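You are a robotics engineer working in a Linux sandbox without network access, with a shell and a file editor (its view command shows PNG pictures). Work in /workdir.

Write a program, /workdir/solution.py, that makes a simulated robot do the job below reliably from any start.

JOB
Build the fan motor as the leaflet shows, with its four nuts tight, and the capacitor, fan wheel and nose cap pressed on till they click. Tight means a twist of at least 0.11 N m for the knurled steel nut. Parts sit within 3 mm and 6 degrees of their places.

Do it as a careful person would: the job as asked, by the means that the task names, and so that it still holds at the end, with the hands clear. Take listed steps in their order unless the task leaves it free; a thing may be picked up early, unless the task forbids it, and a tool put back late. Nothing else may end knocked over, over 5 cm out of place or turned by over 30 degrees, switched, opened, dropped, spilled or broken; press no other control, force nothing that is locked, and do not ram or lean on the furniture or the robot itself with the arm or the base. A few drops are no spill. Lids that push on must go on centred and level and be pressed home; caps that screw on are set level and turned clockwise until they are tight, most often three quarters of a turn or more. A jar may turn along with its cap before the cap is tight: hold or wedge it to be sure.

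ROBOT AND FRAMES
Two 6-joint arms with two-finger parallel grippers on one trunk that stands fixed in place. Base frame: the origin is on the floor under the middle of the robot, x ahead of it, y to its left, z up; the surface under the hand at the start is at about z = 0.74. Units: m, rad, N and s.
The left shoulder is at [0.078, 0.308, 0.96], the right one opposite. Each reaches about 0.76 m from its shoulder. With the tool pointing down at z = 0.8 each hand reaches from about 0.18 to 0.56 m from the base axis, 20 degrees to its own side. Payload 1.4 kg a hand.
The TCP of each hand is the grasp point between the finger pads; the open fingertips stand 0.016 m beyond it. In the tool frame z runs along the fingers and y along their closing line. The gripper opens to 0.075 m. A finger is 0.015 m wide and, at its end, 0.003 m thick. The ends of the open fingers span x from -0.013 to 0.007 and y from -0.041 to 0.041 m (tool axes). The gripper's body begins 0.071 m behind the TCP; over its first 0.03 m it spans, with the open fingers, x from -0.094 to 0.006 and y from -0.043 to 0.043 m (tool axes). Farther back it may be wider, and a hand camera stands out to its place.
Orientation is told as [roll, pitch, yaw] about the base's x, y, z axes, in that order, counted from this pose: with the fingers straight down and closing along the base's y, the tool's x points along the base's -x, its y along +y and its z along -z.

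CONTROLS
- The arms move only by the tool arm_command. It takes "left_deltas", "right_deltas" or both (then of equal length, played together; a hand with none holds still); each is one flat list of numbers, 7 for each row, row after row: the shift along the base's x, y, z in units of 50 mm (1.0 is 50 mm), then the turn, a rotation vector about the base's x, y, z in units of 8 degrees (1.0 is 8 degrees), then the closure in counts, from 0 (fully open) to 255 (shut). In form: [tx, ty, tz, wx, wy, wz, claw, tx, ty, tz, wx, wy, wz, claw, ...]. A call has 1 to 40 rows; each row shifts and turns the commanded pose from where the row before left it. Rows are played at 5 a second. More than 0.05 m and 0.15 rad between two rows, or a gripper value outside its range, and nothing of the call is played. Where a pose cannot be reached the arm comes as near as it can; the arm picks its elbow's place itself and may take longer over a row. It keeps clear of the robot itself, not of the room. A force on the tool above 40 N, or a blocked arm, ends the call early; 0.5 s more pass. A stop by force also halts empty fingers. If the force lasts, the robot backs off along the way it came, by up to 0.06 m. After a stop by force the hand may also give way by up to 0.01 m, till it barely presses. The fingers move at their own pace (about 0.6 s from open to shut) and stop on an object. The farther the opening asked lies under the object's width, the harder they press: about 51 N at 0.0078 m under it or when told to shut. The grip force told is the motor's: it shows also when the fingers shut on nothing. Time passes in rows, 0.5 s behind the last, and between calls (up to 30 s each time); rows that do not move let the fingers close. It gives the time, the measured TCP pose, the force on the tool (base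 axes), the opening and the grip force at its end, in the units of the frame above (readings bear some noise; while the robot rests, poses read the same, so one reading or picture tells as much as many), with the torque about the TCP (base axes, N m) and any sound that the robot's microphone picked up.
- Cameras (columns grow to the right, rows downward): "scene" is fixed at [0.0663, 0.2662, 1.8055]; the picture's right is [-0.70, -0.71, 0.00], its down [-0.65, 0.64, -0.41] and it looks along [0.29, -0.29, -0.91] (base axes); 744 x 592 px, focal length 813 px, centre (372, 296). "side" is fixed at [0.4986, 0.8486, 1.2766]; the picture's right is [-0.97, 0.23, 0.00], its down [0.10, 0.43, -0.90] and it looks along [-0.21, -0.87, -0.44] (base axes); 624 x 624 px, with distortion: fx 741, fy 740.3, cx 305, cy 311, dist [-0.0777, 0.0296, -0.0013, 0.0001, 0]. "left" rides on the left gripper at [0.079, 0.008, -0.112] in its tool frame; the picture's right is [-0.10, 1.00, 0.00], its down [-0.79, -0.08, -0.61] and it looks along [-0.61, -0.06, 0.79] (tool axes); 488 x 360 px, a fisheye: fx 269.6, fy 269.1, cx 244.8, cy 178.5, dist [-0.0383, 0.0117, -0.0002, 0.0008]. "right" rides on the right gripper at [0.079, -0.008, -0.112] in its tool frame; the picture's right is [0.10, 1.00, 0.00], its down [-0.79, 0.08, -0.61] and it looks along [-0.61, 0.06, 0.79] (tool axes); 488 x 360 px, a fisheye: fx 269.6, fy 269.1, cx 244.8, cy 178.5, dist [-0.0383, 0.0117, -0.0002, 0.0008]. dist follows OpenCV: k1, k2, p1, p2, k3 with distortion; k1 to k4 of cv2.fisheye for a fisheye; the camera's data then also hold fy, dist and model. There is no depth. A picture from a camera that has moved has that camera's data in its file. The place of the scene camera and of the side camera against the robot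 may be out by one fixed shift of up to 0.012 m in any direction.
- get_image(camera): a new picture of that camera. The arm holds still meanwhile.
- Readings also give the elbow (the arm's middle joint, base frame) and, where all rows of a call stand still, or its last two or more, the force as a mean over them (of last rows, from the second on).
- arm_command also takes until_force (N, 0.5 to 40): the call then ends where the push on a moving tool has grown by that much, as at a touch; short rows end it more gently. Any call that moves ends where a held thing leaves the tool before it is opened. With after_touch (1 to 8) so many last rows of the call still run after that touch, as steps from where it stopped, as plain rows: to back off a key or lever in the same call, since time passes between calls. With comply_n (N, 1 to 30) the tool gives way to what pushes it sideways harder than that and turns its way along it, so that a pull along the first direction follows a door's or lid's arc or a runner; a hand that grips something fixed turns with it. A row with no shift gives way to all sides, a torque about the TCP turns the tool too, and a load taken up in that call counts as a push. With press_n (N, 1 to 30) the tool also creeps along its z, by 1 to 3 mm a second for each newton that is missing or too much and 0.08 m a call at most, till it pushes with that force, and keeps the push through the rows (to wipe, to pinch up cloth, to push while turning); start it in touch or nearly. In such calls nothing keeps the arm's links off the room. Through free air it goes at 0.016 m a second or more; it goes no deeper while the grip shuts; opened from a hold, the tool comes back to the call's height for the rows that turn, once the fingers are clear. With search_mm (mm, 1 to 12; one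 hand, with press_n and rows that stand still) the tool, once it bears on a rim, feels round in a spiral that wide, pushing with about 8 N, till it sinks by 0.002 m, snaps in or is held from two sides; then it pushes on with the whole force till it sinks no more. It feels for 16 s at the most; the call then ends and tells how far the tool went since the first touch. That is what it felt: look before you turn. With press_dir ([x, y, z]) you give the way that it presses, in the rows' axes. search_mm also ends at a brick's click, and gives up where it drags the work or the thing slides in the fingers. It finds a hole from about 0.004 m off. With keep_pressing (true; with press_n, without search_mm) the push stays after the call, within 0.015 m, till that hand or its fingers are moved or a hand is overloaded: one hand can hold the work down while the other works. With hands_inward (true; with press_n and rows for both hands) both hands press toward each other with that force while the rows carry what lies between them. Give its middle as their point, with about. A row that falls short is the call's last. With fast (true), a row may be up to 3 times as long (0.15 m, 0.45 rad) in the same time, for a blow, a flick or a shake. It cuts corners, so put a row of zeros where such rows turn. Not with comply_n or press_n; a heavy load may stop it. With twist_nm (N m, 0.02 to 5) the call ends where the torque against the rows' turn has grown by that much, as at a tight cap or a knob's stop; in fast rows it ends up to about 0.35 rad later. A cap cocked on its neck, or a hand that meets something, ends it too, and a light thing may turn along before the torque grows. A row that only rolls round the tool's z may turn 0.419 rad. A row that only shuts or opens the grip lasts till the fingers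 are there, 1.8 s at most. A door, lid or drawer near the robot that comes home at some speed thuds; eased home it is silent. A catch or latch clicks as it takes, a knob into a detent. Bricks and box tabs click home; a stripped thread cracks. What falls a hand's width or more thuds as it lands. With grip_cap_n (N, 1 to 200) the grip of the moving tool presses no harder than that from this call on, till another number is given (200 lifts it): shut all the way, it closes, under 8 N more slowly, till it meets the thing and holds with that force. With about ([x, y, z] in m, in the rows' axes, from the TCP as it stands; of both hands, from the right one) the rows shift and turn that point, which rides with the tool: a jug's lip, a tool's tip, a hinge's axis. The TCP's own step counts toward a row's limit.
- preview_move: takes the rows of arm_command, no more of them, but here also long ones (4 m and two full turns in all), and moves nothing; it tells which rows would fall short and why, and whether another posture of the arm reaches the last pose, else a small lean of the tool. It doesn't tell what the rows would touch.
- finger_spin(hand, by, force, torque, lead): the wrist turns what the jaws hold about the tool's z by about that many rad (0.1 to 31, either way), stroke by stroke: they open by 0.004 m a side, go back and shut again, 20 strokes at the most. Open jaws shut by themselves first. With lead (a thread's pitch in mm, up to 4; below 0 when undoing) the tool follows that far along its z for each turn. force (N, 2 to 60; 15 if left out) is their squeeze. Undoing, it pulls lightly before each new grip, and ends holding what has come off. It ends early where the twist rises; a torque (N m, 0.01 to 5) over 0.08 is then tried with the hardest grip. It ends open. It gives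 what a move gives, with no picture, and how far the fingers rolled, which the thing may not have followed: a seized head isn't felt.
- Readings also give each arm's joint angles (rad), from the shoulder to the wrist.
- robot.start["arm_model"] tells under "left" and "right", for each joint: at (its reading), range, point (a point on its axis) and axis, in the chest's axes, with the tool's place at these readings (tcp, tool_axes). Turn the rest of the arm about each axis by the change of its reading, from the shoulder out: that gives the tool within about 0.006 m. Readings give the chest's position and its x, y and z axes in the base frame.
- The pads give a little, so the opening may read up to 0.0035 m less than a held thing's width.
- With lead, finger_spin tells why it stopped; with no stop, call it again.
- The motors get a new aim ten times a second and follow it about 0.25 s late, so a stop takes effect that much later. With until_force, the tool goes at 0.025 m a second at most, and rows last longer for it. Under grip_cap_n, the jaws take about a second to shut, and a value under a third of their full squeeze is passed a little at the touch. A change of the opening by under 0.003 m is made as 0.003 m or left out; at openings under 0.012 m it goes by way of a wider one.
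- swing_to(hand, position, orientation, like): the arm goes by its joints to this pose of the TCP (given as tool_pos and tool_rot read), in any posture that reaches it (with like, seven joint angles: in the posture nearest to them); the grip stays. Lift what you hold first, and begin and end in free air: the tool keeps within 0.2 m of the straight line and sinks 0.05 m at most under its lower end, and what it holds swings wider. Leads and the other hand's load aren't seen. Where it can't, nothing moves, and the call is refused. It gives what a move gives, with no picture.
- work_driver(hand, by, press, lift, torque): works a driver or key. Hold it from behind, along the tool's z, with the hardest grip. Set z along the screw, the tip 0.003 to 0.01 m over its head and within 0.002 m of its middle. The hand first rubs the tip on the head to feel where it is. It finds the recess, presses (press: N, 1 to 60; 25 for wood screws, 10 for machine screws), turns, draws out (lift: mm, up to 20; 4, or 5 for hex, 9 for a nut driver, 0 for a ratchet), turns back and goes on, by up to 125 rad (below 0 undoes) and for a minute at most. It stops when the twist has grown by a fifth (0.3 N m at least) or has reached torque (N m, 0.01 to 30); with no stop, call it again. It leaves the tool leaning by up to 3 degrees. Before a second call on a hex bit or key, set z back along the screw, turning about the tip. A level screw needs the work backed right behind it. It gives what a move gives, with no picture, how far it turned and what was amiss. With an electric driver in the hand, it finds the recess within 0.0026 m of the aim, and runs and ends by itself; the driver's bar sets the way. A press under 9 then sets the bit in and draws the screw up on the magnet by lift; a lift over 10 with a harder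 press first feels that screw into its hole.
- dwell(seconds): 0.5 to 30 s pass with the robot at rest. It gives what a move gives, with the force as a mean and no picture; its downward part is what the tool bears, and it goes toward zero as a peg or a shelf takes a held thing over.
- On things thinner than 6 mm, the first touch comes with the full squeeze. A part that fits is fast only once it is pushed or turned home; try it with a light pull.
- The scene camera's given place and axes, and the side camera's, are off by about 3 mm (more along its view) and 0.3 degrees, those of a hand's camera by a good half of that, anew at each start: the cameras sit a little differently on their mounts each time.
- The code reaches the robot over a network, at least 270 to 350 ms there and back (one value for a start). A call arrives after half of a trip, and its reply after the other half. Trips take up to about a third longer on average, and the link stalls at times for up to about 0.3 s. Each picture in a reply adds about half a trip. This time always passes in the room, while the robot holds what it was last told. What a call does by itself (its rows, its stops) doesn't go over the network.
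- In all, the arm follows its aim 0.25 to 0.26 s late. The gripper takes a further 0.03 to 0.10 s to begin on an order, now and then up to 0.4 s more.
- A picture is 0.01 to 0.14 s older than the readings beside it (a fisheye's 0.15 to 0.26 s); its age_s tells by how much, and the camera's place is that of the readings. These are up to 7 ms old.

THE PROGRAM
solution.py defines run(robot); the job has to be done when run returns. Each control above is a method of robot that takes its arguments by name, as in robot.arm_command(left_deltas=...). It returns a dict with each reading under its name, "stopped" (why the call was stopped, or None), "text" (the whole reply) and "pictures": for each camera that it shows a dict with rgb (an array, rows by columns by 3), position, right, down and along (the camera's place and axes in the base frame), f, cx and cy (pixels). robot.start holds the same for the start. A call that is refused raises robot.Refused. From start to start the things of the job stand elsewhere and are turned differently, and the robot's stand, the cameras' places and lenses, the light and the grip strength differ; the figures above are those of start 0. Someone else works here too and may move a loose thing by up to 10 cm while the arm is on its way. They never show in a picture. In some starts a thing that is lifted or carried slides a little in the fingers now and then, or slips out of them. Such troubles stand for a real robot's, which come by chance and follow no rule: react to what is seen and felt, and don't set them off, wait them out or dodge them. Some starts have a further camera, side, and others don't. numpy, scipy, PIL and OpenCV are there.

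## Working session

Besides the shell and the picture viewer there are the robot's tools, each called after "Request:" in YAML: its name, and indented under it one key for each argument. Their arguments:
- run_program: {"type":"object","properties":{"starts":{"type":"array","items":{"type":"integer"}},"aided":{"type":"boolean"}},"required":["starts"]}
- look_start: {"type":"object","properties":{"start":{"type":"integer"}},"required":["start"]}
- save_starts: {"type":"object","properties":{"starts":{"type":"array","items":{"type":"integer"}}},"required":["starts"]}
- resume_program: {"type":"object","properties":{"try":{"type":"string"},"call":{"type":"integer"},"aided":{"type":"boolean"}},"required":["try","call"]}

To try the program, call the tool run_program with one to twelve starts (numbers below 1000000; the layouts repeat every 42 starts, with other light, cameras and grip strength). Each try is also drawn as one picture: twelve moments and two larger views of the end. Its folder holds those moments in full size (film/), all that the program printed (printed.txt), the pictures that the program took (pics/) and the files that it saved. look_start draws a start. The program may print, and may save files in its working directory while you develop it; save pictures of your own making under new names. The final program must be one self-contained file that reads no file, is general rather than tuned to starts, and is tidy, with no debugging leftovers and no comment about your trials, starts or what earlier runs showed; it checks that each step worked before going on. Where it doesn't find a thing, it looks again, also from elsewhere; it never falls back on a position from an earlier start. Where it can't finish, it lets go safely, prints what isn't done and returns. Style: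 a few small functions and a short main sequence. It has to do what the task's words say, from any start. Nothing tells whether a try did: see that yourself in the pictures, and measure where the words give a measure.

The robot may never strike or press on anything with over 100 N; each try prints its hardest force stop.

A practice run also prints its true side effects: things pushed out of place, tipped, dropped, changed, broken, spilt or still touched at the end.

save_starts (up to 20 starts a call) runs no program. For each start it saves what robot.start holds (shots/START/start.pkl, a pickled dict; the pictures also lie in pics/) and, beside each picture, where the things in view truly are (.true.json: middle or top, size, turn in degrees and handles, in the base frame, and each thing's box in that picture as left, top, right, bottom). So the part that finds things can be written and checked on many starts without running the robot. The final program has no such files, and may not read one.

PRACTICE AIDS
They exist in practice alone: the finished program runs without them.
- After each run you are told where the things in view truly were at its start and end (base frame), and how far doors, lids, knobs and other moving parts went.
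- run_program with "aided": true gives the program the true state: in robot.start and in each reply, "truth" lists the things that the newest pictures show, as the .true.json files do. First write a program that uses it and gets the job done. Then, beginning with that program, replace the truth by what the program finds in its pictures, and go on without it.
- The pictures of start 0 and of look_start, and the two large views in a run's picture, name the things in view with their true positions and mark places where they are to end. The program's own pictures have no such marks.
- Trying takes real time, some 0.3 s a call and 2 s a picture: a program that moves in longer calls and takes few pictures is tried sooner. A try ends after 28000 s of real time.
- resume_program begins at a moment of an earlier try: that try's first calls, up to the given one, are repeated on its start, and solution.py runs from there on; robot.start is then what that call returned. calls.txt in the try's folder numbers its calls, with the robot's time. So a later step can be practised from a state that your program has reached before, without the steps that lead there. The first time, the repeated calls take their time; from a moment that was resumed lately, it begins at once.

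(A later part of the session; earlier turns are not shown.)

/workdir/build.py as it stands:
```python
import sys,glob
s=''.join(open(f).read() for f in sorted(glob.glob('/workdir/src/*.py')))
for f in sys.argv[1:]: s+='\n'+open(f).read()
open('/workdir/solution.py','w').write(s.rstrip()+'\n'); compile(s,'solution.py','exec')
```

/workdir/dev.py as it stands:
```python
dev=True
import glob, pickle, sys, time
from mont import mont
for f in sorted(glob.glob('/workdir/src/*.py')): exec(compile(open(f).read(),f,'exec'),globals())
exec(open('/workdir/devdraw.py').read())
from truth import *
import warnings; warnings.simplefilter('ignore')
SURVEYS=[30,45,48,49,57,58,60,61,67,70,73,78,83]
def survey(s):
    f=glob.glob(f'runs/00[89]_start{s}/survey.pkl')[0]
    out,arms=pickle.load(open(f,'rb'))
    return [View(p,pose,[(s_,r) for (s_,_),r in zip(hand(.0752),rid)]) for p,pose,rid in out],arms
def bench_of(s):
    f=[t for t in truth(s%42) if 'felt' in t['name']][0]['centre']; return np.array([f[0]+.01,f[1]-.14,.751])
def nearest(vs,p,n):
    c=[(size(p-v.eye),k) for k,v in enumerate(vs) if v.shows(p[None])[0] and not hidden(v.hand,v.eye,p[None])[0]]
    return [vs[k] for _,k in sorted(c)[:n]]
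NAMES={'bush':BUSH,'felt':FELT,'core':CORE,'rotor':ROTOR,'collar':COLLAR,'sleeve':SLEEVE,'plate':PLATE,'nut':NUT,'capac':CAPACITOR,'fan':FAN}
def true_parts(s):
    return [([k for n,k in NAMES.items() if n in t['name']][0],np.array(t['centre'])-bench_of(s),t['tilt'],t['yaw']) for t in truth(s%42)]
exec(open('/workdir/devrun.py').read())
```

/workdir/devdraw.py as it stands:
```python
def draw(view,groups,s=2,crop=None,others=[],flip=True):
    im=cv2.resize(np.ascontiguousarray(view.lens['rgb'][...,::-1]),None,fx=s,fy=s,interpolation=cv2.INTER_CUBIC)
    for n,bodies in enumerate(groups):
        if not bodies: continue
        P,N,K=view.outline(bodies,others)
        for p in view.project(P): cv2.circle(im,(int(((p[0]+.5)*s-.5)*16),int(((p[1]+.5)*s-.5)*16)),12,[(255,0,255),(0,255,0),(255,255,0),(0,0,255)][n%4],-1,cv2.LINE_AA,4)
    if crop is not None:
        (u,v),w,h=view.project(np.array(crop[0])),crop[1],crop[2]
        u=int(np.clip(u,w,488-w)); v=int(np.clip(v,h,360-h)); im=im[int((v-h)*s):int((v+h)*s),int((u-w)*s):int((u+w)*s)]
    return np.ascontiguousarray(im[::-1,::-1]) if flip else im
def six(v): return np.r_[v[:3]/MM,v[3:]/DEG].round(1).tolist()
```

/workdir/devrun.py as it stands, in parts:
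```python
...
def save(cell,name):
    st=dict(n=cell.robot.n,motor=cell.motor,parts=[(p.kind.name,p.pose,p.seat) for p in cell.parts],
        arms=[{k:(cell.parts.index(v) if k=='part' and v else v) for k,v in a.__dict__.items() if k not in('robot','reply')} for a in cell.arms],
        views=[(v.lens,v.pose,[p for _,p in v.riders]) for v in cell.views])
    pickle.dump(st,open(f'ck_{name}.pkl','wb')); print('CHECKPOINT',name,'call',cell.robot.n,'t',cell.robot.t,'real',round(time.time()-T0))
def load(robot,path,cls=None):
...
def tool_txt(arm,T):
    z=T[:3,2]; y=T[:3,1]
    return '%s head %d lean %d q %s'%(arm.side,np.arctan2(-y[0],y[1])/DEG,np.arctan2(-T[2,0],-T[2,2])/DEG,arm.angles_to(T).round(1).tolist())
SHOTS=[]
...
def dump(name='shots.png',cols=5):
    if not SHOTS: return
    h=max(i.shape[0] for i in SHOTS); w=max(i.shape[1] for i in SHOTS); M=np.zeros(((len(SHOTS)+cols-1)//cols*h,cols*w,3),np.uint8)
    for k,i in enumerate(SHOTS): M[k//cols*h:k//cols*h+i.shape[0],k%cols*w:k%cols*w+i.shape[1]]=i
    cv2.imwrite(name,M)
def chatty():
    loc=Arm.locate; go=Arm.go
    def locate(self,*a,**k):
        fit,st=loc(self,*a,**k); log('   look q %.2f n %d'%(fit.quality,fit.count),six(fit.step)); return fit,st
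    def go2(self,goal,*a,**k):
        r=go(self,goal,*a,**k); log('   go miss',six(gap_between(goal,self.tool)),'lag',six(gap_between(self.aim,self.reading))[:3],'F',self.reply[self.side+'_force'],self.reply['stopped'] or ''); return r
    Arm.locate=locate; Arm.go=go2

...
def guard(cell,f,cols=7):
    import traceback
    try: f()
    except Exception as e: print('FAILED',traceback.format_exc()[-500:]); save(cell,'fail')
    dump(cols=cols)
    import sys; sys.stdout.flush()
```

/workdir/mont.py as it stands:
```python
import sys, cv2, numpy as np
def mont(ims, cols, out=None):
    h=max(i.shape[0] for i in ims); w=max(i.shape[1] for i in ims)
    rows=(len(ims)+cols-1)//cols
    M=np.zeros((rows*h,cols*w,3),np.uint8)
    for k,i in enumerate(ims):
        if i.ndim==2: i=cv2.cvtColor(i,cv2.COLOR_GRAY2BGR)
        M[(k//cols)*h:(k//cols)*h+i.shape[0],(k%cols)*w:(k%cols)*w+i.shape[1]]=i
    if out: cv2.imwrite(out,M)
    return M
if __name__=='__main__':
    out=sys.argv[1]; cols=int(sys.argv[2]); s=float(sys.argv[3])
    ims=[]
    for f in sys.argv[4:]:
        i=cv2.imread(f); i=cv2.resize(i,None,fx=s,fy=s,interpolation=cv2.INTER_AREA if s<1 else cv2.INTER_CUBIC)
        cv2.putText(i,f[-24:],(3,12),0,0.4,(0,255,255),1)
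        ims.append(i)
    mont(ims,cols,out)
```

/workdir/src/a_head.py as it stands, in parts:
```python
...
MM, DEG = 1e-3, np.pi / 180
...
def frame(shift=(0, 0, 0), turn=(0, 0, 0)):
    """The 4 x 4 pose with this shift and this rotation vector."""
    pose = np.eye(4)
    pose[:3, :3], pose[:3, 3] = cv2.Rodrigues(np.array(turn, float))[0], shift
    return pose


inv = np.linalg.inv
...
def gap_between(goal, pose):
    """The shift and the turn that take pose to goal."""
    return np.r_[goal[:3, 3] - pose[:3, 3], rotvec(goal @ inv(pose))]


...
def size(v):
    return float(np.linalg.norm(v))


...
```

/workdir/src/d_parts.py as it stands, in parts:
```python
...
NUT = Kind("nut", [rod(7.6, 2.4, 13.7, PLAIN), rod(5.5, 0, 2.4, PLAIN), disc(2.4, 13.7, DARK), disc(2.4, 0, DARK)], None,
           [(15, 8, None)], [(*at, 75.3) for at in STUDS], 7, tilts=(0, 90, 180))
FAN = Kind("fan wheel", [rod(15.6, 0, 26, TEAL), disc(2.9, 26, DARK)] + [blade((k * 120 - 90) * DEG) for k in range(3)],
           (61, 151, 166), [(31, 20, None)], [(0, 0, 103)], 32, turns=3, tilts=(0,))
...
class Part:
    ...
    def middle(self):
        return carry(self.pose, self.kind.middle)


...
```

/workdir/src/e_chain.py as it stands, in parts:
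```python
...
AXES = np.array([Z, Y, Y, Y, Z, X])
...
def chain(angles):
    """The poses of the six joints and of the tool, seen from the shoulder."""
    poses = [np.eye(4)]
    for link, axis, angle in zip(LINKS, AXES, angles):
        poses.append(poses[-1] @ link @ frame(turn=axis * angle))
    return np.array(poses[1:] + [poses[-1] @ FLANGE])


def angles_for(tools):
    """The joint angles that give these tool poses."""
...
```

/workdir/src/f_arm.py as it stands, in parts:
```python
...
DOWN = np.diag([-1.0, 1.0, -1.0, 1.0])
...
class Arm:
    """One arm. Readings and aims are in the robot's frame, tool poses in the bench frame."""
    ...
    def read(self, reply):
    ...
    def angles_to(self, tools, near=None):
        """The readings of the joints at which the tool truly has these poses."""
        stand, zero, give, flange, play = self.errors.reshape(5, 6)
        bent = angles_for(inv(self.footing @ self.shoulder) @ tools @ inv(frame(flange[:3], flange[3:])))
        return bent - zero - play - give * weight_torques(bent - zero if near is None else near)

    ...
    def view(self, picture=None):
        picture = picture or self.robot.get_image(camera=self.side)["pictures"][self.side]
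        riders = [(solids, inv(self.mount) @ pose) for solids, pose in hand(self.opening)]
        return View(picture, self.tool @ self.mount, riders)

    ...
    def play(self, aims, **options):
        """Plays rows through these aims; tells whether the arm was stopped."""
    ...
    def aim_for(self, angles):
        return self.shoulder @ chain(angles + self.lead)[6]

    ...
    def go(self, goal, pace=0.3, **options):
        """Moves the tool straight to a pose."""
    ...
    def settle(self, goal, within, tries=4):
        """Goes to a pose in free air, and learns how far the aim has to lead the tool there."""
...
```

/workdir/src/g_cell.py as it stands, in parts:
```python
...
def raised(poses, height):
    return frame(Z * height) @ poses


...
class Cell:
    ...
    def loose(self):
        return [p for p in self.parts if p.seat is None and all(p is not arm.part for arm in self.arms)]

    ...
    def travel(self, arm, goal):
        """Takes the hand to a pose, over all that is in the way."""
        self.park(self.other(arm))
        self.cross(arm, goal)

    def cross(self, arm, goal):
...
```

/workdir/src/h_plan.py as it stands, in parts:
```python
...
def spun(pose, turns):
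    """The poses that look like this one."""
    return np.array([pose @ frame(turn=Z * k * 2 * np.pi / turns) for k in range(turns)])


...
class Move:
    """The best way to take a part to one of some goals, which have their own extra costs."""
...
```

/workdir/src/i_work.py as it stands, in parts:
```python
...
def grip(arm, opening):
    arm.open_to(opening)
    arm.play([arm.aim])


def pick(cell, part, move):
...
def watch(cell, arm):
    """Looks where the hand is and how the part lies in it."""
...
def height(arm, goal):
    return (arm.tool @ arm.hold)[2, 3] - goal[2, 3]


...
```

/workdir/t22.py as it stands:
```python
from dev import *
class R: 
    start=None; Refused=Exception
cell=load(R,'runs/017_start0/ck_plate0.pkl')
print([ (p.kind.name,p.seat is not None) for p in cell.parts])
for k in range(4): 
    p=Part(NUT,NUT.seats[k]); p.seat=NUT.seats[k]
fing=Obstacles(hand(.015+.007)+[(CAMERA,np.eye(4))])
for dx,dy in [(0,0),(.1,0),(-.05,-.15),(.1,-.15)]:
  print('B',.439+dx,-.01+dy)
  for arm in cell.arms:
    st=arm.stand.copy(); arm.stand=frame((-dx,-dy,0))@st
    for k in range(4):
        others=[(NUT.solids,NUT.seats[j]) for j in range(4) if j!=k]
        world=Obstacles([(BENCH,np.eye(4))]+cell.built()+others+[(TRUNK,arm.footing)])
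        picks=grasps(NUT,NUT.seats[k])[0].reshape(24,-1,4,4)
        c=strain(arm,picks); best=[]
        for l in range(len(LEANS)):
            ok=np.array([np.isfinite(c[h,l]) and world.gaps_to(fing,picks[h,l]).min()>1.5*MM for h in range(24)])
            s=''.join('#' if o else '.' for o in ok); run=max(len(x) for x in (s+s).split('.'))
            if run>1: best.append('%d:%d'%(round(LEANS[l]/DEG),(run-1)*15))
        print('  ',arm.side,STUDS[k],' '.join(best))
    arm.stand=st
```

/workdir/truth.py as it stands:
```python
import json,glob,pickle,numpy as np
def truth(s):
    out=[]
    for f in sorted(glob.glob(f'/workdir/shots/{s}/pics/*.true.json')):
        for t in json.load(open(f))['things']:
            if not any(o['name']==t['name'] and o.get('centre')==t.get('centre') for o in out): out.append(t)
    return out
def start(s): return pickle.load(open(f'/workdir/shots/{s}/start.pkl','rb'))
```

Request:
resume_program:
  try: "runs/018_start0"
  call: 433

```text
start 0: the program ran to its end; ended at 1080 s after 105 calls; force stops 0; side effects: fan nut1 is still touched; picture: runs/020_start0/film.png
truly, at the start (base frame, m): bronze bush middle [0.39, 0.113, 0.759], turned -14.0 degrees; oil felt ring middle [0.429, 0.13, 0.762], turned -90.0 degrees; wound motor core middle [0.461, 0.219, 0.769], turned -161.0 degrees; motor rotor middle [0.268, 0.05, 0.813], turned -2.0 degrees; red shaft collar middle [0.534, 0.065, 0.757], turned -142.0 degrees; black stud sleeve middle [0.376, 0.287, 0.76], turned 177.0 degrees; black stud sleeve middle [0.388, 0.188, 0.76], turned 121.0 degrees; black stud sleeve middle [0.528, 0.22, 0.76], turned -109.0 degrees; black stud sleeve middle [0.345, -0.114, 0.76], turned 4.0 degrees; bearing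 plate middle [0.499, -0.18, 0.769], turned -90.0 degrees; knurled steel nut middle [0.439, -0.163, 0.758], turned -180.0 degrees; knurled steel nut middle [0.338, -0.192, 0.758], turned -153.0 degrees; knurled steel nut middle [0.339, -0.277, 0.758], turned -167.0 degrees; knurled steel nut middle [0.345, -0.323, 0.758], turned 122.0 degrees; black run capacitor middle [0.262, -0.001, 0.758], turned -169.0 degrees; teal fan wheel middle [0.455, -0.332, 0.77], turned 81.0 degrees
truly, at the end (base frame, m): wound motor core middle [0.438, -0.008, 0.796], turned 90.0 degrees; motor rotor middle [0.438, -0.009, 0.825], turned 11.0 degrees; red shaft collar middle [0.439, -0.01, 0.813], turned -156.0 degrees; black stud sleeve middle [0.418, 0.02, 0.814], turned 115.0 degrees; black stud sleeve middle [0.459, -0.04, 0.814], turned 97.0 degrees; black stud sleeve middle [0.418, -0.039, 0.814], turned -93.0 degrees; black stud sleeve middle [0.469, 0.119, 0.757], turned 17.0 degrees; bearing plate middle [0.439, -0.01, 0.831], turned -90.0 degrees; knurled steel nut middle [0.439, -0.163, 0.758], turned -180.0 degrees; knurled steel nut middle [0.417, -0.039, 0.834], turned -178.0 degrees; knurled steel nut middle [0.339, -0.277, 0.758], turned -167.0 degrees; black run capacitor middle [0.262, -0.001, 0.758], turned -138.0 degrees; teal fan wheel middle [0.455, -0.332, 0.77], turned 81.0 degrees; white nose cap middle [0.304, -0.405, 0.761], turned -141.0 degrees; motor bracket middle [0.438, -0.026, 0.792], turned -90.0 degrees; grey job board middle [0.399, -0.02, 0.753], turned -90.0 degrees
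first head -15.5 h 5.36 xy [1.4 0.5] gap 13.6 [-1.0, -5.7, -1.9] [0.42, 0.12, 0.08]  
0 nut 80.66 head -30.5 h 10.64 xy [1.5 2.1] gap 13.2 [-0.5, -7.8, -6.1] [0.14, 0.01, 0.04]  
1 nut 80.08 head -30.4 h 8.94 xy [1.7 1.7] gap 13.2 [-1.4, -8.5, -6.1] [0.16, 0.1, 0.03]  
2 nut 79.92 head -30.0 h 8.10 xy [1.1 2.6] gap 13.2 [-0.8, -7.0, -5.8] [0.14, 0.12, 0.03]  
3 nut 79.82 head -30.0 h 7.69 xy [1.7 2. ] gap 13.2 [1.3, -4.0, -6.9] [0.13, 0.12, 0.07]  
4 nut 79.36 head -30.1 h 7.36 xy [1.6 2.8] gap 13.2 [2.3, -3.2, -5.1] [0.12, 0.12, 0.1]  
5 nut 79.39 head -30.2 h 6.83 xy [1.9 2.2] gap 13.2 [-1.5, -7.5, -9.1] [0.09, 0.04, 0.07]  
CHECKPOINT s6 call 479 t 909.3 real 210
6 nut 78.98 head -30.0 h 6.45 xy [1.1 2.9] gap 13.2 [-0.4, -7.2, -6.3] [0.18, 0.04, 0.05]  
CHECKPOINT s7 call 485 t 926.4 real 238
7 nut 78.72 head -30.1 h 6.76 xy [0.6 2.3] gap 13.2 [-0.2, -6.1, -6.1] [0.13, 0.09, 0.04]  
CHECKPOINT s8 call 492 t 945.8 real 271
8 nut 78.53 head -30.0 h 6.42 xy [0.7 3.2] gap 13.2 [-0.4, -7.0, -7.3] [0.12, 0.08, 0.09]  
CHECKPOINT s9 call 498 t 963.0 real 308
9 nut 78.33 head -30.1 h 6.05 xy [1.5 2.6] gap 13.2 [-0.8, -8.7, -7.0] [0.13, 0.11, 0.0]  
CHECKPOINT s10 call 504 t 980.2 real 343
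10 nut 77.92 head -30.3 h 6.19 xy [1.7 2.3] gap 13.2 [-1.3, -7.6, -5.9] [0.24, 0.1, 0.07]  
CHECKPOINT s11 call 510 t 999.3 real 391
11 nut 77.70 head -29.9 h 5.24 xy [2.5 2.5] gap 13.2 [-0.1, -5.5, -5.1] [0.11, 0.13, 0.08]  
CHECKPOINT s12 call 516 t 1016.1 real 426
12 nut 77.24 head -30.1 h 4.98 xy [0.9 3.1] gap 13.2 [-0.8, -8.8, -7.7] [0.19, 0.15, 0.11]  
CHECKPOINT s13 call 523 t 1034.6 real 460
13 nut 76.95 head -30.1 h 5.04 xy [1.3 2.6] gap 13.2 [-0.8, -7.3, -7.2] [0.11, 0.07, 0.08]  
CHECKPOINT s14 call 530 t 1052.9 real 495
14 nut 76.59 head -29.8 h 4.47 xy [1.8 2.9] gap 13.2 [-1.0, -8.3, -6.5] [0.2, 0.12, 0.03]  
CHECKPOINT s15 call 536 t 1070.7 real 533
15 nut 76.43 head 23.8 h 1.04 xy [0.1 1.3] gap 13.2 [3.4, 1.3, 2.0] [0.09, 0.12, -0.09] stopped in row 15 (right hand): the torque grew by the amount asked; the commanded pose is now the measured one 
CHECKPOINT tight call 538 t 1079.4 real 559
```

```bash
cd /workdir
sed -n 1,40p runs/020_start0/log.txt; sed -n 470,490p runs/020_start0/calls.txt
```

```text
   go miss [-0.3, 0.1, -3.0, -0.0, 0.1, 0.0] lag [8.6, 8.5, 3.5] F [-4.0, -2.9, 8.1] 
   look q 0.43 n 894 [0.6, 0.0, 0.3, 0.3, -0.2, -0.2]
refit nut q 0.33 n 47 [-0.1, -0.0, 0.7, -0.1, -0.0, 0.0]
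   go miss [2.5, 2.8, -0.9, -0.7, -4.0, -0.3] lag [6.8, 7.3, 8.7] F [2.5, 1.7, -2.3] 
   go miss [1.9, -0.1, -1.8, -0.9, -1.4, -0.1] lag [9.2, 7.0, 7.6] F [-1.6, -2.2, -1.0] 
   look q 0.41 n 866 [0.6, -1.1, -0.6, 0.1, -0.2, -0.1]
refit nut q 0.46 n 56 [-0.5, -0.2, -0.6, -0.0, -0.0, -0.0]
   go miss [1.7, 0.0, -2.0, -0.1, -0.7, 0.1] lag [9.4, 7.4, 6.6] F [-3.3, -0.8, 0.2] 
   go miss [1.6, 0.0, -1.5, -0.1, -0.7, 0.0] lag [10.0, 7.5, 6.5] F [-5.0, -1.8, 0.0] 
   look q 0.42 n 871 [0.1, -1.1, -0.4, 0.1, -0.1, -0.2]
refit nut q 0.50 n 59 [-0.3, -0.1, -0.2, -0.0, 0.0, -0.0]
   go miss [-1.9, 0.1, -1.4, -0.4, 0.1, 0.3] lag [7.3, 7.4, 5.7] F [-2.3, -0.1, 1.2] 
   go miss [-0.4, -0.2, -1.4, -0.2, -0.3, 0.0] lag [8.0, 7.2, 5.3] F [1.5, 0.4, 0.7] 
   look q 0.41 n 872 [0.4, -0.8, -0.5, 0.1, -0.1, -0.2]
refit nut q 0.46 n 60 [-0.0, -0.0, -0.1, -0.1, -0.0, -0.0]
   go miss [-0.4, -0.1, 0.1, -0.1, 0.0, 0.0] lag [7.8, 7.3, 6.2] F [-2.4, 0.5, 1.2] 
   look q 0.42 n 881 [-0.5, -0.6, -0.5, 0.0, -0.0, -0.1]
refit nut q 0.47 n 60 [0.0, -0.0, -0.5, -0.1, -0.0, -0.0]
   go miss [0.2, -0.3, -0.2, -0.0, -0.0, 0.0] lag [8.3, 7.1, 6.0] F [-1.6, -0.6, 0.9] 
   look q 0.42 n 887 [0.9, -0.5, -0.3, 0.1, -0.1, -0.2]
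refit nut q 0.45 n 59 [-0.1, -0.1, 0.0, -0.1, -0.0, -0.0]
   go miss [0.3, -0.2, 0.9, -0.1, -0.0, 0.1] lag [8.4, 7.0, 6.9] F [-4.7, -1.3, -0.4] 
   look q 0.41 n 903 [-0.1, -0.5, -0.2, 0.0, 0.1, -0.1]
refit nut q 0.50 n 54 [0.1, 0.0, -0.4, -0.1, -0.0, -0.0]
   go miss [-1.2, 0.3, -0.7, -0.1, 0.2, 0.2] lag [7.0, 7.5, 5.6] F [-0.8, 0.1, 1.8] 
   go miss [-0.2, 0.3, 0.0, 0.2, -0.1, -0.1] lag [7.5, 7.5, 6.0] F [-3.1, -0.8, 0.6] 
   look q 0.41 n 887 [0.4, -0.5, -0.4, 0.1, -0.0, -0.1]
refit nut q 0.50 n 60 [-0.0, -0.0, -0.3, -0.1, -0.0, -0.0]
   go miss [0.3, -0.1, 0.0, -0.1, 0.1, -0.1] lag [7.9, 7.3, 6.0] F [-0.6, 0.9, 1.2] 
   look q 0.45 n 895 [0.0, -0.6, 0.2, -0.0, -0.0, -0.1]
refit nut q 0.48 n 58 [-0.0, -0.0, -0.2, -0.1, -0.0, -0.0]
   go miss [0.4, 1.1, 0.4, -0.1, 0.0, 0.0] lag [8.1, 8.4, 6.4] F [-2.8, -0.6, 0.0] 
   go miss [0.4, 1.1, 0.4, -0.1, 0.0, 0.0] lag [8.2, 8.9, 6.6] F [-1.2, 0.1, 0.3] 
   look q 0.45 n 875 [0.7, -0.7, -0.6, 0.0, 0.0, -0.1]
refit nut q 0.50 n 57 [0.0, -0.0, -0.2, -0.1, -0.0, -0.0]
   go miss [0.4, 0.3, -0.2, 0.2, 0.1, -0.1] lag [8.5, 8.2, 6.1] F [0.3, 0.8, 1.1] 
   look q 0.44 n 880 [0.2, -0.3, 0.3, 0.1, 0.1, -0.3]
refit nut q 0.49 n 61 [0.1, 0.0, -0.4, -0.0, -0.0, -0.0]
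   go miss [0.4, -0.2, -0.1, 0.1, -0.0, -0.1] lag [8.5, 8.0, 6.1] F [-5.8, -1.7, 1.1] 
   look q 0.44 n 897 [0.3, -0.6, -0.5, 0.0, 0.1, -0.1]
470 888.1 s arm_command
471 888.5 s get_image
472 890.4 s arm_command
473 891.6 s arm_command
474 899.4 s arm_command
475 900.7 s arm_command
476 906.1 s arm_command
477 906.5 s get_image
478 908.2 s arm_command
479 909.3 s arm_command
480 910.6 s arm_command
481 917.4 s arm_command
482 918.6 s arm_command
483 924.0 s arm_command
484 924.4 s get_image
485 926.4 s arm_command
486 927.8 s arm_command
487 935.3 s arm_command
488 936.6 s arm_command
489 942.1 s arm_command
490 942.5 s get_image
```

View /workdir/runs/020_start0/shots.png

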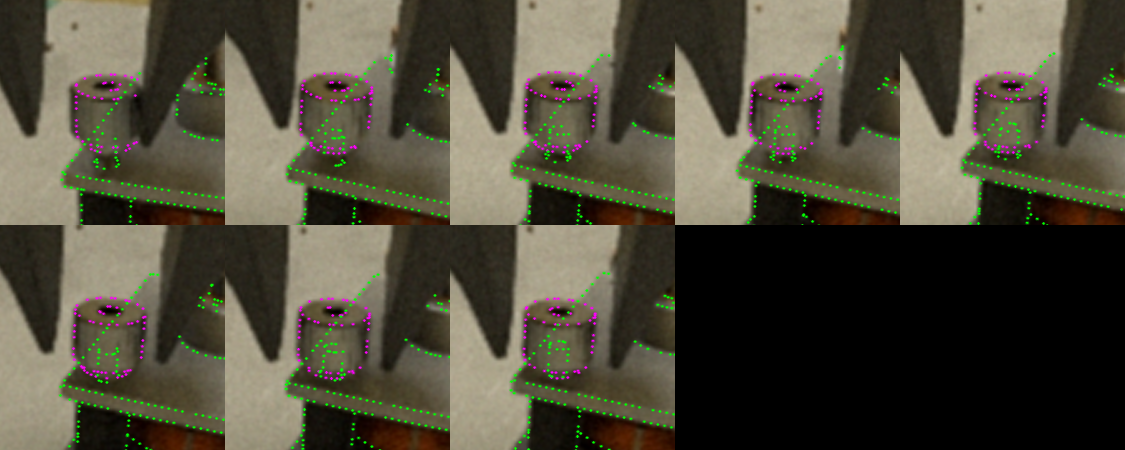

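```bash
cd /workdir && cat > x6.py <<'E'
def around(tool,centre,angle): return frame(centre,Z*angle)@frame(-centre)@tool
def run(robot):
    cell=load(robot,'/workdir/runs/020_start0/ck_tight.pkl'); chatty()
    def f():
        arm=cell.arms[1]; c=(cell.motor@NUT.seats[3])[:3,3]; arm.lead=np.zeros(6); base=arm.tool
        def tell(t): 
            r=arm.reply; T=arm.tool; print(t,'head %.1f'%(np.arctan2(-T[0,1],T[1,1])/DEG),six(gap_between(arm.aim,arm.reading)),r['right_force'],r['right_moment'],r['stopped'] or '',[l for l in r['text'].split('\n') if not l.startswith(('left','right','chest','time'))] or '')
        for a in list(range(0,30,3))+list(range(30,80,8)):
            aim=arm.aim_for(arm.angles_to(around(base,c,-a*DEG))); arm.play([aim]*3); tell(a)
        grip(arm,.022); tell('open')
        aim=frame(Z*.01)@arm.reading; t=cell.robot.t
        arm.read(cell.robot.swing_to(hand='right',position=aim[:3,3].tolist(),orientation=Rotation.from_matrix(aim[:3,:3]@DOWN[:3,:3]).as_euler('xyz').tolist())); arm.aim=aim; tell('swing'); print(cell.robot.t-t)
        arm.play([arm.aim]); tell('still')
    guard(cell,f,5)
E
python3 build.py devdraw.py devrun.py x6.py
```

```text
(no output)
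```

Request:
resume_program:
  try: "runs/020_start0"
  call: 538

```text
start 0: the program ran to its end; ended at 1109 s after 20 calls; force stops 0; side effects: none; picture: runs/021_start0/film.png
truly, at the start (base frame, m): bronze bush middle [0.39, 0.113, 0.759], turned -14.0 degrees; oil felt ring middle [0.429, 0.13, 0.762], turned -90.0 degrees; wound motor core middle [0.461, 0.219, 0.769], turned -161.0 degrees; motor rotor middle [0.268, 0.05, 0.813], turned -2.0 degrees; red shaft collar middle [0.534, 0.065, 0.757], turned -142.0 degrees; black stud sleeve middle [0.376, 0.287, 0.76], turned 177.0 degrees; black stud sleeve middle [0.388, 0.188, 0.76], turned 121.0 degrees; black stud sleeve middle [0.528, 0.22, 0.76], turned -109.0 degrees; black stud sleeve middle [0.345, -0.114, 0.76], turned 4.0 degrees; bearing plate middle [0.499, -0.18, 0.769], turned -90.0 degrees; knurled steel nut middle [0.439, -0.163, 0.758], turned -180.0 degrees; knurled steel nut middle [0.338, -0.192, 0.758], turned -153.0 degrees; knurled steel nut middle [0.339, -0.277, 0.758], turned -167.0 degrees; knurled steel nut middle [0.345, -0.323, 0.758], turned 122.0 degrees; black run capacitor middle [0.262, -0.001, 0.758], turned -169.0 degrees; teal fan wheel middle [0.455, -0.332, 0.77], turned 81.0 degrees
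truly, at the end (base frame, m): wound motor core middle [0.438, -0.008, 0.796], turned 90.0 degrees; motor rotor middle [0.439, -0.009, 0.825], turned 11.0 degrees; black stud sleeve middle [0.418, 0.02, 0.814], turned 115.0 degrees; black stud sleeve middle [0.418, -0.039, 0.814], turned -93.0 degrees; black stud sleeve middle [0.469, 0.119, 0.757], turned 17.0 degrees; bearing plate middle [0.439, -0.01, 0.831], turned -90.0 degrees; knurled steel nut middle [0.439, -0.163, 0.758], turned -180.0 degrees; knurled steel nut middle [0.417, -0.039, 0.834], turned 143.0 degrees; knurled steel nut middle [0.339, -0.277, 0.758], turned -167.0 degrees; knurled steel nut middle [0.345, -0.323, 0.758], turned 122.0 degrees; black run capacitor middle [0.262, -0.001, 0.758], turned -139.0 degrees; teal fan wheel middle [0.455, -0.332, 0.77], turned 81.0 degrees; white nose cap middle [0.304, -0.405, 0.761], turned -141.0 degrees; motor bracket middle [0.438, -0.026, 0.792], turned -90.0 degrees; grey job board middle [0.399, -0.02, 0.753], turned -90.0 degrees; fan motor leaflet middle [0.667, -0.02, 0.873], turned -90.0 degrees
0 head 23.8 [-0.2, -0.1, -0.2, -0.0, 0.0, 0.0] [2.6, 2.3, 0.8] [0.21, 0.12, -0.02]  
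3 head 22.1 [-0.2, -0.1, -0.1, 0.1, 0.1, -1.3] [-2.2, -4.7, -1.0] [0.26, 0.0, 0.15]  
6 head 19.0 [-0.2, -0.2, -0.3, 0.2, 0.1, -1.2] [-3.0, -5.7, -1.0] [0.28, 0.17, 0.13]  
9 head 16.3 [-0.3, -0.2, -0.3, 0.1, 0.1, -1.5] [-1.9, -5.5, -1.1] [0.24, 0.1, 0.15]  
12 head 13.5 [-0.3, -0.1, -0.5, 0.2, 0.2, -1.7] [-1.1, -4.4, -1.7] [0.21, 0.18, 0.19]  
15 head 10.5 [-0.1, -0.2, -0.6, 0.1, 0.4, -1.7] [-0.6, -4.0, -1.8] [0.25, 0.18, 0.21]  
18 head 7.5 [0.1, -0.1, -0.6, 0.2, 0.2, -1.7] [2.5, -1.8, -0.7] [0.2, 0.24, 0.22]  
21 head 4.4 [-0.1, -0.1, -0.7, 0.2, 0.1, -1.6] [-0.2, -5.4, -2.1] [0.25, 0.17, 0.19]  
24 head 1.6 [-0.4, -0.0, -0.9, 0.1, 0.2, -1.8] [-1.5, -5.0, -0.3] [0.24, -0.03, 0.24]  
27 head -1.4 [-0.3, -0.1, -1.0, 0.1, 0.1, -1.8] [-1.0, -6.3, -1.9] [0.29, 0.16, 0.21]  
30 head -4.4 [-0.5, -0.3, -1.2, 0.2, -0.1, -1.8] [-1.5, -6.0, -0.6] [0.24, 0.19, 0.27]  
38 head -12.4 [-0.7, -0.3, -0.9, 0.4, -0.2, -1.8] [-1.8, -5.9, -0.2] [0.24, 0.03, 0.29]  
46 head -20.5 [-0.7, -0.5, -1.2, 0.4, -0.1, -1.7] [-2.4, -7.6, -1.3] [0.3, -0.12, 0.36]  
54 head -28.3 [-0.6, -0.9, -1.3, 0.3, -0.1, -1.9] [-2.7, -5.7, 0.0] [0.19, -0.06, 0.27]  
62 head -36.7 [-0.5, -1.1, -1.5, 0.2, -0.2, -1.5] [-3.8, -6.8, -0.1] [0.29, -0.08, 0.2]  
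70 head -45.6 [-1.3, -0.0, -1.3, 0.2, -0.0, -0.6] [-4.3, -5.4, -0.1] [0.26, -0.23, 0.09]  
78 head -53.8 [-1.1, -0.3, -1.6, 0.1, 0.5, -0.4] [-6.3, -7.3, 0.4] [0.23, -0.25, 0.0]  
open head -53.9 [-1.6, -0.2, -1.4, -0.1, 0.8, -0.3] [4.2, 4.0, 0.2] [0.03, 0.01, -0.01]  
swing head -53.9 [0.1, 0.8, 2.4, 0.1, -0.1, 0.0] [-0.6, -0.4, -1.4] [0.02, -0.03, 0.0]  
1.1000000000001364
still head -53.9 [0.1, 0.7, 2.4, 0.1, -0.1, 0.0] [0.5, 0.2, -3.4] [0.0, -0.04, -0.03]
```

```bash
cd /workdir && cat > x6.py <<'E'
def around(tool,centre,angle): return frame(centre,Z*angle)@frame(-centre)@tool
def run(robot):
    cell=load(robot,'/workdir/runs/020_start0/ck_tight.pkl'); chatty()
    def f():
        arm=cell.arms[1]; c=(cell.motor@NUT.seats[3])[:3,3]; arm.lead=np.zeros(6); base=arm.tool
        def tell(t): 
            r=arm.reply; T=arm.tool; print(t,'head %.1f'%(np.arctan2(-T[0,1],T[1,1])/DEG),((angles_for(inv(arm.shoulder)@arm.aim)-arm.angles)/DEG).round(1),r['right_finger_gap'],r['right_grip_force'],r['right_moment'],r['stopped'] or '',r.get('sound',''))
        for a in list(range(0,95,8)):
            aim=arm.aim_for(arm.angles_to(around(base,c,-a*DEG))); arm.play([aim]*3); tell(a)
            v=arm.view(); SHOTS.append(draw(v,[],4,(c+Z*.007,30,30),[]))
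        print(list(arm.reply))
        grip(arm,.022); tell('open');v=arm.view(); SHOTS.append(draw(v,[],4,(c+Z*.007,30,30),[]))
    guard(cell,f,5)
E
python3 build.py devdraw.py devrun.py x6.py
```

```text
(no output)
```

Request:
resume_program:
  try: "runs/020_start0"
  call: 538

```text
start 0: the program ran to its end; ended at 1107 s after 26 calls; force stops 0; side effects: fan rotor is still touched; picture: runs/022_start0/film.png
truly, at the start (base frame, m): bronze bush middle [0.39, 0.113, 0.759], turned -14.0 degrees; oil felt ring middle [0.429, 0.13, 0.762], turned -90.0 degrees; wound motor core middle [0.461, 0.219, 0.769], turned -161.0 degrees; motor rotor middle [0.268, 0.05, 0.813], turned -2.0 degrees; red shaft collar middle [0.534, 0.065, 0.757], turned -142.0 degrees; black stud sleeve middle [0.376, 0.287, 0.76], turned 177.0 degrees; black stud sleeve middle [0.388, 0.188, 0.76], turned 121.0 degrees; black stud sleeve middle [0.528, 0.22, 0.76], turned -109.0 degrees; black stud sleeve middle [0.345, -0.114, 0.76], turned 4.0 degrees; bearing plate middle [0.499, -0.18, 0.769], turned -90.0 degrees; knurled steel nut middle [0.439, -0.163, 0.758], turned -180.0 degrees; knurled steel nut middle [0.338, -0.192, 0.758], turned -153.0 degrees; knurled steel nut middle [0.339, -0.277, 0.758], turned -167.0 degrees; knurled steel nut middle [0.345, -0.323, 0.758], turned 122.0 degrees; black run capacitor middle [0.262, -0.001, 0.758], turned -169.0 degrees; teal fan wheel middle [0.455, -0.332, 0.77], turned 81.0 degrees
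truly, at the end (base frame, m): wound motor core middle [0.438, -0.008, 0.796], turned 90.0 degrees; motor rotor middle [0.439, -0.009, 0.825], turned 11.0 degrees; black stud sleeve middle [0.418, 0.02, 0.814], turned 115.0 degrees; black stud sleeve middle [0.418, -0.039, 0.814], turned -93.0 degrees; black stud sleeve middle [0.469, 0.119, 0.757], turned 17.0 degrees; bearing plate middle [0.439, -0.01, 0.831], turned -90.0 degrees; knurled steel nut middle [0.439, -0.163, 0.758], turned -180.0 degrees; knurled steel nut middle [0.417, -0.039, 0.834], turned 142.0 degrees; knurled steel nut middle [0.339, -0.277, 0.758], turned -167.0 degrees; knurled steel nut middle [0.345, -0.323, 0.758], turned 122.0 degrees; black run capacitor middle [0.262, -0.001, 0.758], turned -138.0 degrees; teal fan wheel middle [0.455, -0.332, 0.77], turned 81.0 degrees; white nose cap middle [0.304, -0.405, 0.761], turned -141.0 degrees; motor bracket middle [0.438, -0.026, 0.792], turned -90.0 degrees; grey job board middle [0.399, -0.02, 0.753], turned -90.0 degrees; fan motor leaflet middle [0.667, -0.02, 0.873], turned -90.0 degrees
0 head 23.8 [ 0. -0.  0. -0. -0.  0.] 0.0132 50.9 [0.21, 0.12, -0.02]  
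8 head 17.2 [ 0.1  0.2 -0.3  0.6 -0.7  1.5] 0.0132 51.0 [0.23, 0.22, 0.15]  
16 head 9.3 [ 0.   0.1 -0.1  0.3 -0.5  1.6] 0.0136 51.6 [0.31, 0.11, 0.18]  
24 head 1.3 [-0.1  0.2 -0.3  0.7 -0.2  1.7] 0.0136 50.5 [0.38, -0.01, 0.25]  
32 head -6.8 [-0.1  0.2 -0.1  0.5 -0.1  1.6] 0.0136 50.6 [0.35, 0.16, 0.25]  
40 head -14.4 [-0.   0.2 -0.1  0.6 -0.1  2.1] 0.0136 50.8 [0.26, 0.16, 0.27]  
48 head -22.3 [-0.1  0.2 -0.2  0.8 -0.   2.2] 0.0136 51.6 [0.28, 0.09, 0.27]  
56 head -30.8 [-0.   0.2 -0.   0.5 -0.2  1.7] 0.014 50.7 [0.31, 0.14, 0.25]  
64 head -39.1 [ 0.   0.3 -0.2  0.6 -0.2  1.4] 0.0144 50.7 [0.28, -0.05, 0.18]  
72 head -47.4 [-0.1  0.5 -0.5  0.7  0.3  0.9] 0.014 51.2 [0.34, -0.21, 0.11]  
80 head -56.0 [ 0.   0.3 -0.2  0.4  0.5  0.2] 0.0136 51.1 [0.37, -0.25, 0.06]  
88 head -62.9 [-0.1 -0.1  0.5 -0.1  1.   1.2] 0.0136 51.0 [0.17, -0.41, 0.27]  
['stopped', 'text', 'time', 'left_tool_pos', 'left_tool_rot', 'left_force', 'left_mean force', 'left_moment', 'left_finger_gap', 'left_grip_force', 'left_joint angles', 'left_elbow', 'right_tool_pos', 'right_tool_rot', 'right_force', 'right_mean force', 'right_moment', 'right_finger_gap', 'right_grip_force', 'right_joint angles', 'right_elbow', "right joints allow a turn about the tool's z of", 'chest position', 'chest axes', 'pictures']
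open head -63.0 [-0.1 -0.1  0.5 -0.2  1.1  1.1] 0.0224 0.1 [0.01, 0.02, -0.01]
```

View /workdir/runs/022_start0/shots.png

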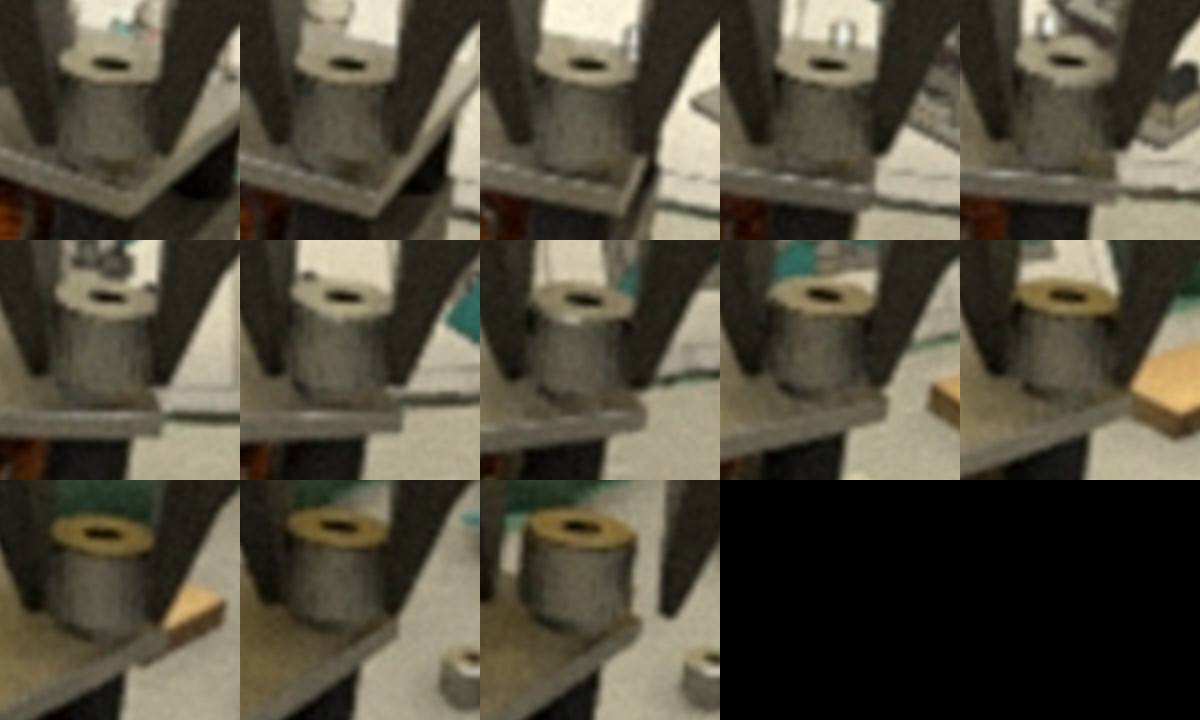

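```bash
cd /workdir
cat >> devrun.py <<'E'

REC=[]
def record():
    pl=Arm.play
    def play(self,aims,**k):
        r=pl(self,aims,**k); p=self.reply
        REC.append((self.side,self.angles.copy(),angles_for(inv(self.shoulder)@self.aim),np.r_[p[self.side+'_force'],p[self.side+'_moment']],bool(r),self.part.kind.name if self.part else None))
        pickle.dump(REC,open('rec.pkl','wb')); return r
    Arm.play=play
def sounds(arm): return [l for l in arm.reply['text'].split('\n') if not l.startswith(('left','right','chest','time'))] or ''
E
cat > x7.py <<'E'
def run(robot):
    cell=load(robot,'/workdir/runs/020_start0/ck_tight.pkl'); chatty(); record()
    def f():
        arm=cell.arms[1]; arm.lead=np.zeros(6); grip(arm,.022); arm.go(raised(arm.tool,.03))
        nut=min([p for p in cell.loose() if p.kind is NUT],key=lambda p:size(p.middle[:2])); nut.seat=raised(NUT.seats[3],.0007)
        part=[p for p in cell.loose() if p.kind is FAN][0]
        goals=spun(FAN.seats[0],3)
        m=Move(cell,part,cell.motor@goals); arm=m.arm; goal=cell.motor@goals[m.goal]
        print('%.1f'%m.cost,tool_txt(m.arm,part.pose@inv(m.hold)),'->',tool_txt(m.arm,goal@inv(m.hold)))
        pick(cell,part,m)
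        def above(h):
            T=raised(goal@inv(arm.hold),h); return T
        cell.travel(arm,above(.047)); watch(cell,arm)
        arm.settle(above(.038),MM); watch(cell,arm)
        arm.settle(above(.035),.4*MM); watch(cell,arm)
        print('part off',six(gap_between(part.pose,goal)))
        save(cell,'fanhover')
        for h in (32,28,24,20,16,12,8,4,0,-4):
            arm.go(above(h*MM),pace=.05); print(h,'height %.2f'%(height(arm,goal)*1000),arm.reply['right_force'],arm.reply['right_moment'],sounds(arm))
            if height(arm,goal)>h*MM+.005: break
        watch(cell,arm); print('part off',six(gap_between(part.pose,goal)))
        save(cell,'fandown')
    guard(cell,f,5)
E
python3 build.py devdraw.py devrun.py x7.py
```

```text
(no output)
```

Request:
resume_program:
  try: "runs/020_start0"
  call: 538

```text
start 0: the program ran to its end; ended at 1136 s after 41 calls; force stops 0; side effects: fan wheel is still touched; picture: runs/023_start0/film.png
truly, at the start (base frame, m): bronze bush middle [0.39, 0.113, 0.759], turned -14.0 degrees; oil felt ring middle [0.429, 0.13, 0.762], turned -90.0 degrees; wound motor core middle [0.461, 0.219, 0.769], turned -161.0 degrees; motor rotor middle [0.268, 0.05, 0.813], turned -2.0 degrees; red shaft collar middle [0.534, 0.065, 0.757], turned -142.0 degrees; black stud sleeve middle [0.376, 0.287, 0.76], turned 177.0 degrees; black stud sleeve middle [0.388, 0.188, 0.76], turned 121.0 degrees; black stud sleeve middle [0.528, 0.22, 0.76], turned -109.0 degrees; black stud sleeve middle [0.345, -0.114, 0.76], turned 4.0 degrees; bearing plate middle [0.499, -0.18, 0.769], turned -90.0 degrees; knurled steel nut middle [0.439, -0.163, 0.758], turned -180.0 degrees; knurled steel nut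 middle [0.338, -0.192, 0.758], turned -153.0 degrees; knurled steel nut middle [0.339, -0.277, 0.758], turned -167.0 degrees; knurled steel nut middle [0.345, -0.323, 0.758], turned 122.0 degrees; black run capacitor middle [0.262, -0.001, 0.758], turned -169.0 degrees; teal fan wheel middle [0.455, -0.332, 0.77], turned 81.0 degrees
truly, at the end (base frame, m): wound motor core middle [0.438, -0.008, 0.796], turned 90.0 degrees; motor rotor middle [0.438, -0.009, 0.825], turned 11.0 degrees; black stud sleeve middle [0.417, 0.02, 0.814], turned 115.0 degrees; black stud sleeve middle [0.418, -0.039, 0.814], turned -93.0 degrees; black stud sleeve middle [0.469, 0.119, 0.757], turned 17.0 degrees; bearing plate middle [0.439, -0.01, 0.831], turned -90.0 degrees; knurled steel nut middle [0.439, -0.163, 0.758], turned -180.0 degrees; knurled steel nut middle [0.417, -0.039, 0.834], turned -178.0 degrees; knurled steel nut middle [0.339, -0.277, 0.758], turned -167.0 degrees; knurled steel nut middle [0.345, -0.323, 0.758], turned 122.0 degrees; black run capacitor middle [0.262, -0.001, 0.758], turned -82.0 degrees; teal fan wheel middle [0.432, -0.005, 0.869], turned 150.0 degrees; white nose cap middle [0.304, -0.405, 0.761], turned -141.0 degrees; motor bracket middle [0.438, -0.026, 0.792], turned -90.0 degrees; grey job board middle [0.399, -0.02, 0.753], turned -90.0 degrees; fan motor leaflet middle [0.667, -0.02, 0.873], turned -90.0 degrees
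1.2 right head -9 lean 19 q [-0.1, 0.5, 0.4, 0.2, 0.0, 0.0] -> right head 59 lean 21 q [0.7, 0.6, -0.2, 0.8, 0.1, -0.4]
part off [0.0, 0.1, 35.1, -0.2, 0.1, 0.1]
CHECKPOINT fanhover call 568 t 1121.7 real 69
32 height 29.61 [5.3, 4.3, 0.1] [-0.05, 0.02, -0.04] 
28 height 25.69 [4.4, 2.4, 1.2] [-0.06, 0.02, 0.0] 
24 height 21.68 [3.7, 3.6, 0.9] [0.0, 0.05, -0.03] 
20 height 17.87 [2.2, 0.8, 2.0] [0.0, 0.06, -0.02] 
16 height 14.97 [-0.2, 0.0, 1.6] [-0.06, 0.01, 0.0] 
12 height 11.78 [0.2, 0.1, 1.3] [-0.06, 0.07, 0.03] 
8 height 8.10 [-0.4, 0.7, 3.3] [-0.06, 0.06, -0.01] 
4 height 4.40 [-1.1, -1.3, 1.9] [-0.01, -0.01, -0.01] 
0 height 1.42 [4.1, 2.7, 6.9] [-0.17, 0.25, -0.01] 
-4 height 0.11 [-1.8, -1.2, 10.2] [-0.11, 0.33, 0.0] 
part off [-0.1, 0.7, 1.3, 0.1, -0.4, 0.2]
CHECKPOINT fandown call 579 t 1135.2 real 93
```

```bash
cd /workdir && cat > t23.py <<'E'
from dev import *
import sys
R=sum([pickle.load(open(f,'rb')) for f in sys.argv[1:]],[])
def jac(q):
    P=chain(q); a=np.einsum('kij,kj->ki',P[:6,:3,:3],AXES); return np.vstack([np.cross(a,P[6,:3,3]-P[:6,:3,3]).T,a.T])
D=np.array([aim-q for s,q,aim,w,st,p in R if not st]); T=np.array([-jac(q).T@w for s,q,aim,w,st,p in R if not st])
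for j in range(6):
    k,b=np.polyfit(D[:,j],T[:,j],1); print(j,'k %.1f b %.2f res %.3f'%(k,b,np.std(T[:,j]-k*D[:,j]-b)),'range deg',(D[:,j].min()/DEG).round(1),(D[:,j].max()/DEG).round(1),'tau',T[:,j].min().round(2),T[:,j].max().round(2))
print(np.c_[D/DEG,T].round(2))
E
python3 t23.py runs/023_start0/rec.pkl
```

```text
0 k 12.2 b 0.06 res 0.224 range deg -0.3 0.1 tau -0.37 0.52
1 k 165.8 b -0.16 res 0.802 range deg -0.3 0.7 tau -1.01 4.22
2 k 57.6 b 0.70 res 0.990 range deg -0.6 0.3 tau -1.83 3.18
3 k 11.7 b 0.19 res 0.672 range deg -0.9 0.5 tau -1.52 1.58
4 k -2.6 b 0.00 res 0.085 range deg -0.6 0.5 tau -0.15 0.17
5 k 5.6 b -0.07 res 0.056 range deg 0.3 1.0 tau -0.11 0.13
[[-0.02 -0.01 -0.13  0.34  0.04  0.47 -0.04  0.59  1.38  0.81 -0.02 -0.1 ]
 [ 0.12 -0.06 -0.23  0.44 -0.06  0.34 -0.04 -1.01 -0.81 -0.21 -0.06 -0.07]
 [ 0.13 -0.06 -0.18  0.4  -0.06  0.35 -0.04 -0.57 -0.22  0.05 -0.01 -0.06]
 [-0.26  0.47 -0.36  0.12  0.46  0.5   0.33  0.92  0.49 -0.03  0.13 -0.04]
 [-0.09  0.44 -0.47  0.28 -0.09  0.45  0.12 -0.11 -1.09 -0.82  0.06 -0.03]
 [-0.08  0.38 -0.21  0.02 -0.05  0.73 -0.29  0.62 -0.2  -0.42 -0.13 -0.01]
 [-0.11  0.43 -0.5   0.33 -0.07  1.02 -0.08  1.    0.53 -0.   -0.04 -0.03]
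 [-0.22  0.25  0.06 -0.18  0.11  0.98 -0.08  1.02  0.78  0.18 -0.06  0.  ]
 [-0.2   0.14  0.1  -0.17  0.12  0.93 -0.28  0.68  0.29 -0.07 -0.13 -0.01]
 [-0.09 -0.15 -0.31  0.4   0.04  0.66  0.16 -0.58  0.27  0.44  0.09  0.  ]
 [-0.16 -0.22 -0.1   0.31  0.02  0.7  -0.18 -1.01 -0.56  0.03 -0.06 -0.  ]
 [-0.16 -0.26 -0.04  0.4   0.03  0.69 -0.08 -0.43  0.25  0.39 -0.03 -0.01]
 [-0.2  -0.05 -0.27  0.54  0.03  0.71  0.04  0.11  1.65  1.28  0.03  0.  ]
 [-0.    0.44 -0.46  0.33 -0.04  0.51  0.08  0.77  0.81  0.41  0.04  0.02]
 [ 0.1   0.17  0.17 -0.47 -0.36  0.55 -0.21  1.01  0.54 -0.06 -0.09 -0.06]
 [ 0.13  0.38 -0.28 -0.2  -0.45  0.58  0.33 -0.26 -0.99 -0.88  0.09 -0.07]
 [ 0.12  0.44 -0.39 -0.17 -0.54  0.63 -0.03  0.17 -0.59 -0.74  0.02 -0.06]
 [ 0.09  0.48 -0.61  0.   -0.59  0.6   0.46 -0.66 -1.83 -1.52  0.12 -0.11]
 [ 0.02  0.32 -0.08 -0.34 -0.32  0.62  0.06  0.24  0.29  0.13  0.01  0.02]
 [-0.07  0.29  0.01 -0.4  -0.26  0.63  0.52  0.45  0.45  0.19  0.14  0.03]
 [-0.11  0.28  0.04 -0.42 -0.2   0.64  0.23  1.15  1.43  0.8   0.03  0.1 ]
 [-0.2   0.14  0.29 -0.65 -0.12  0.62  0.21  0.12  0.25  0.17  0.08  0.08]
 [-0.04  0.16 -0.32 -0.06 -0.14  0.67 -0.    0.26  1.72  1.58  0.03  0.08]
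 [-0.09  0.18 -0.34 -0.06 -0.08  0.66  0.41  0.71  1.59  1.19  0.17  0.13]
 [-0.07  0.34 -0.62  0.16 -0.13  0.65 -0.22  0.61  1.58  1.23 -0.11  0.02]
 [-0.04  0.38 -0.64  0.2  -0.13  0.72  0.37  0.98  1.16  0.6   0.09  0.03]
 [-0.11  0.29 -0.25 -0.11 -0.1   0.65 -0.06  0.68  0.4   0.01  0.01  0.01]
 [-0.11  0.33 -0.13 -0.27 -0.11  0.67 -0.01  0.52  0.37  0.03 -0.    0.03]
 [-0.12  0.31 -0.03 -0.37 -0.15  0.76 -0.37  1.44  0.96  0.13 -0.12 -0.04]
 [-0.14  0.39 -0.08 -0.38 -0.1   0.63  0.17  0.77  0.12 -0.29  0.07 -0.01]
 [-0.05  0.49  0.   -0.57 -0.13  0.72  0.21  3.2   3.18  1.25  0.05  0.07]
 [-0.13  0.72  0.23 -0.92 -0.17  0.69 -0.09  4.22  2.18 -0.26 -0.15 -0.1 ]]
```

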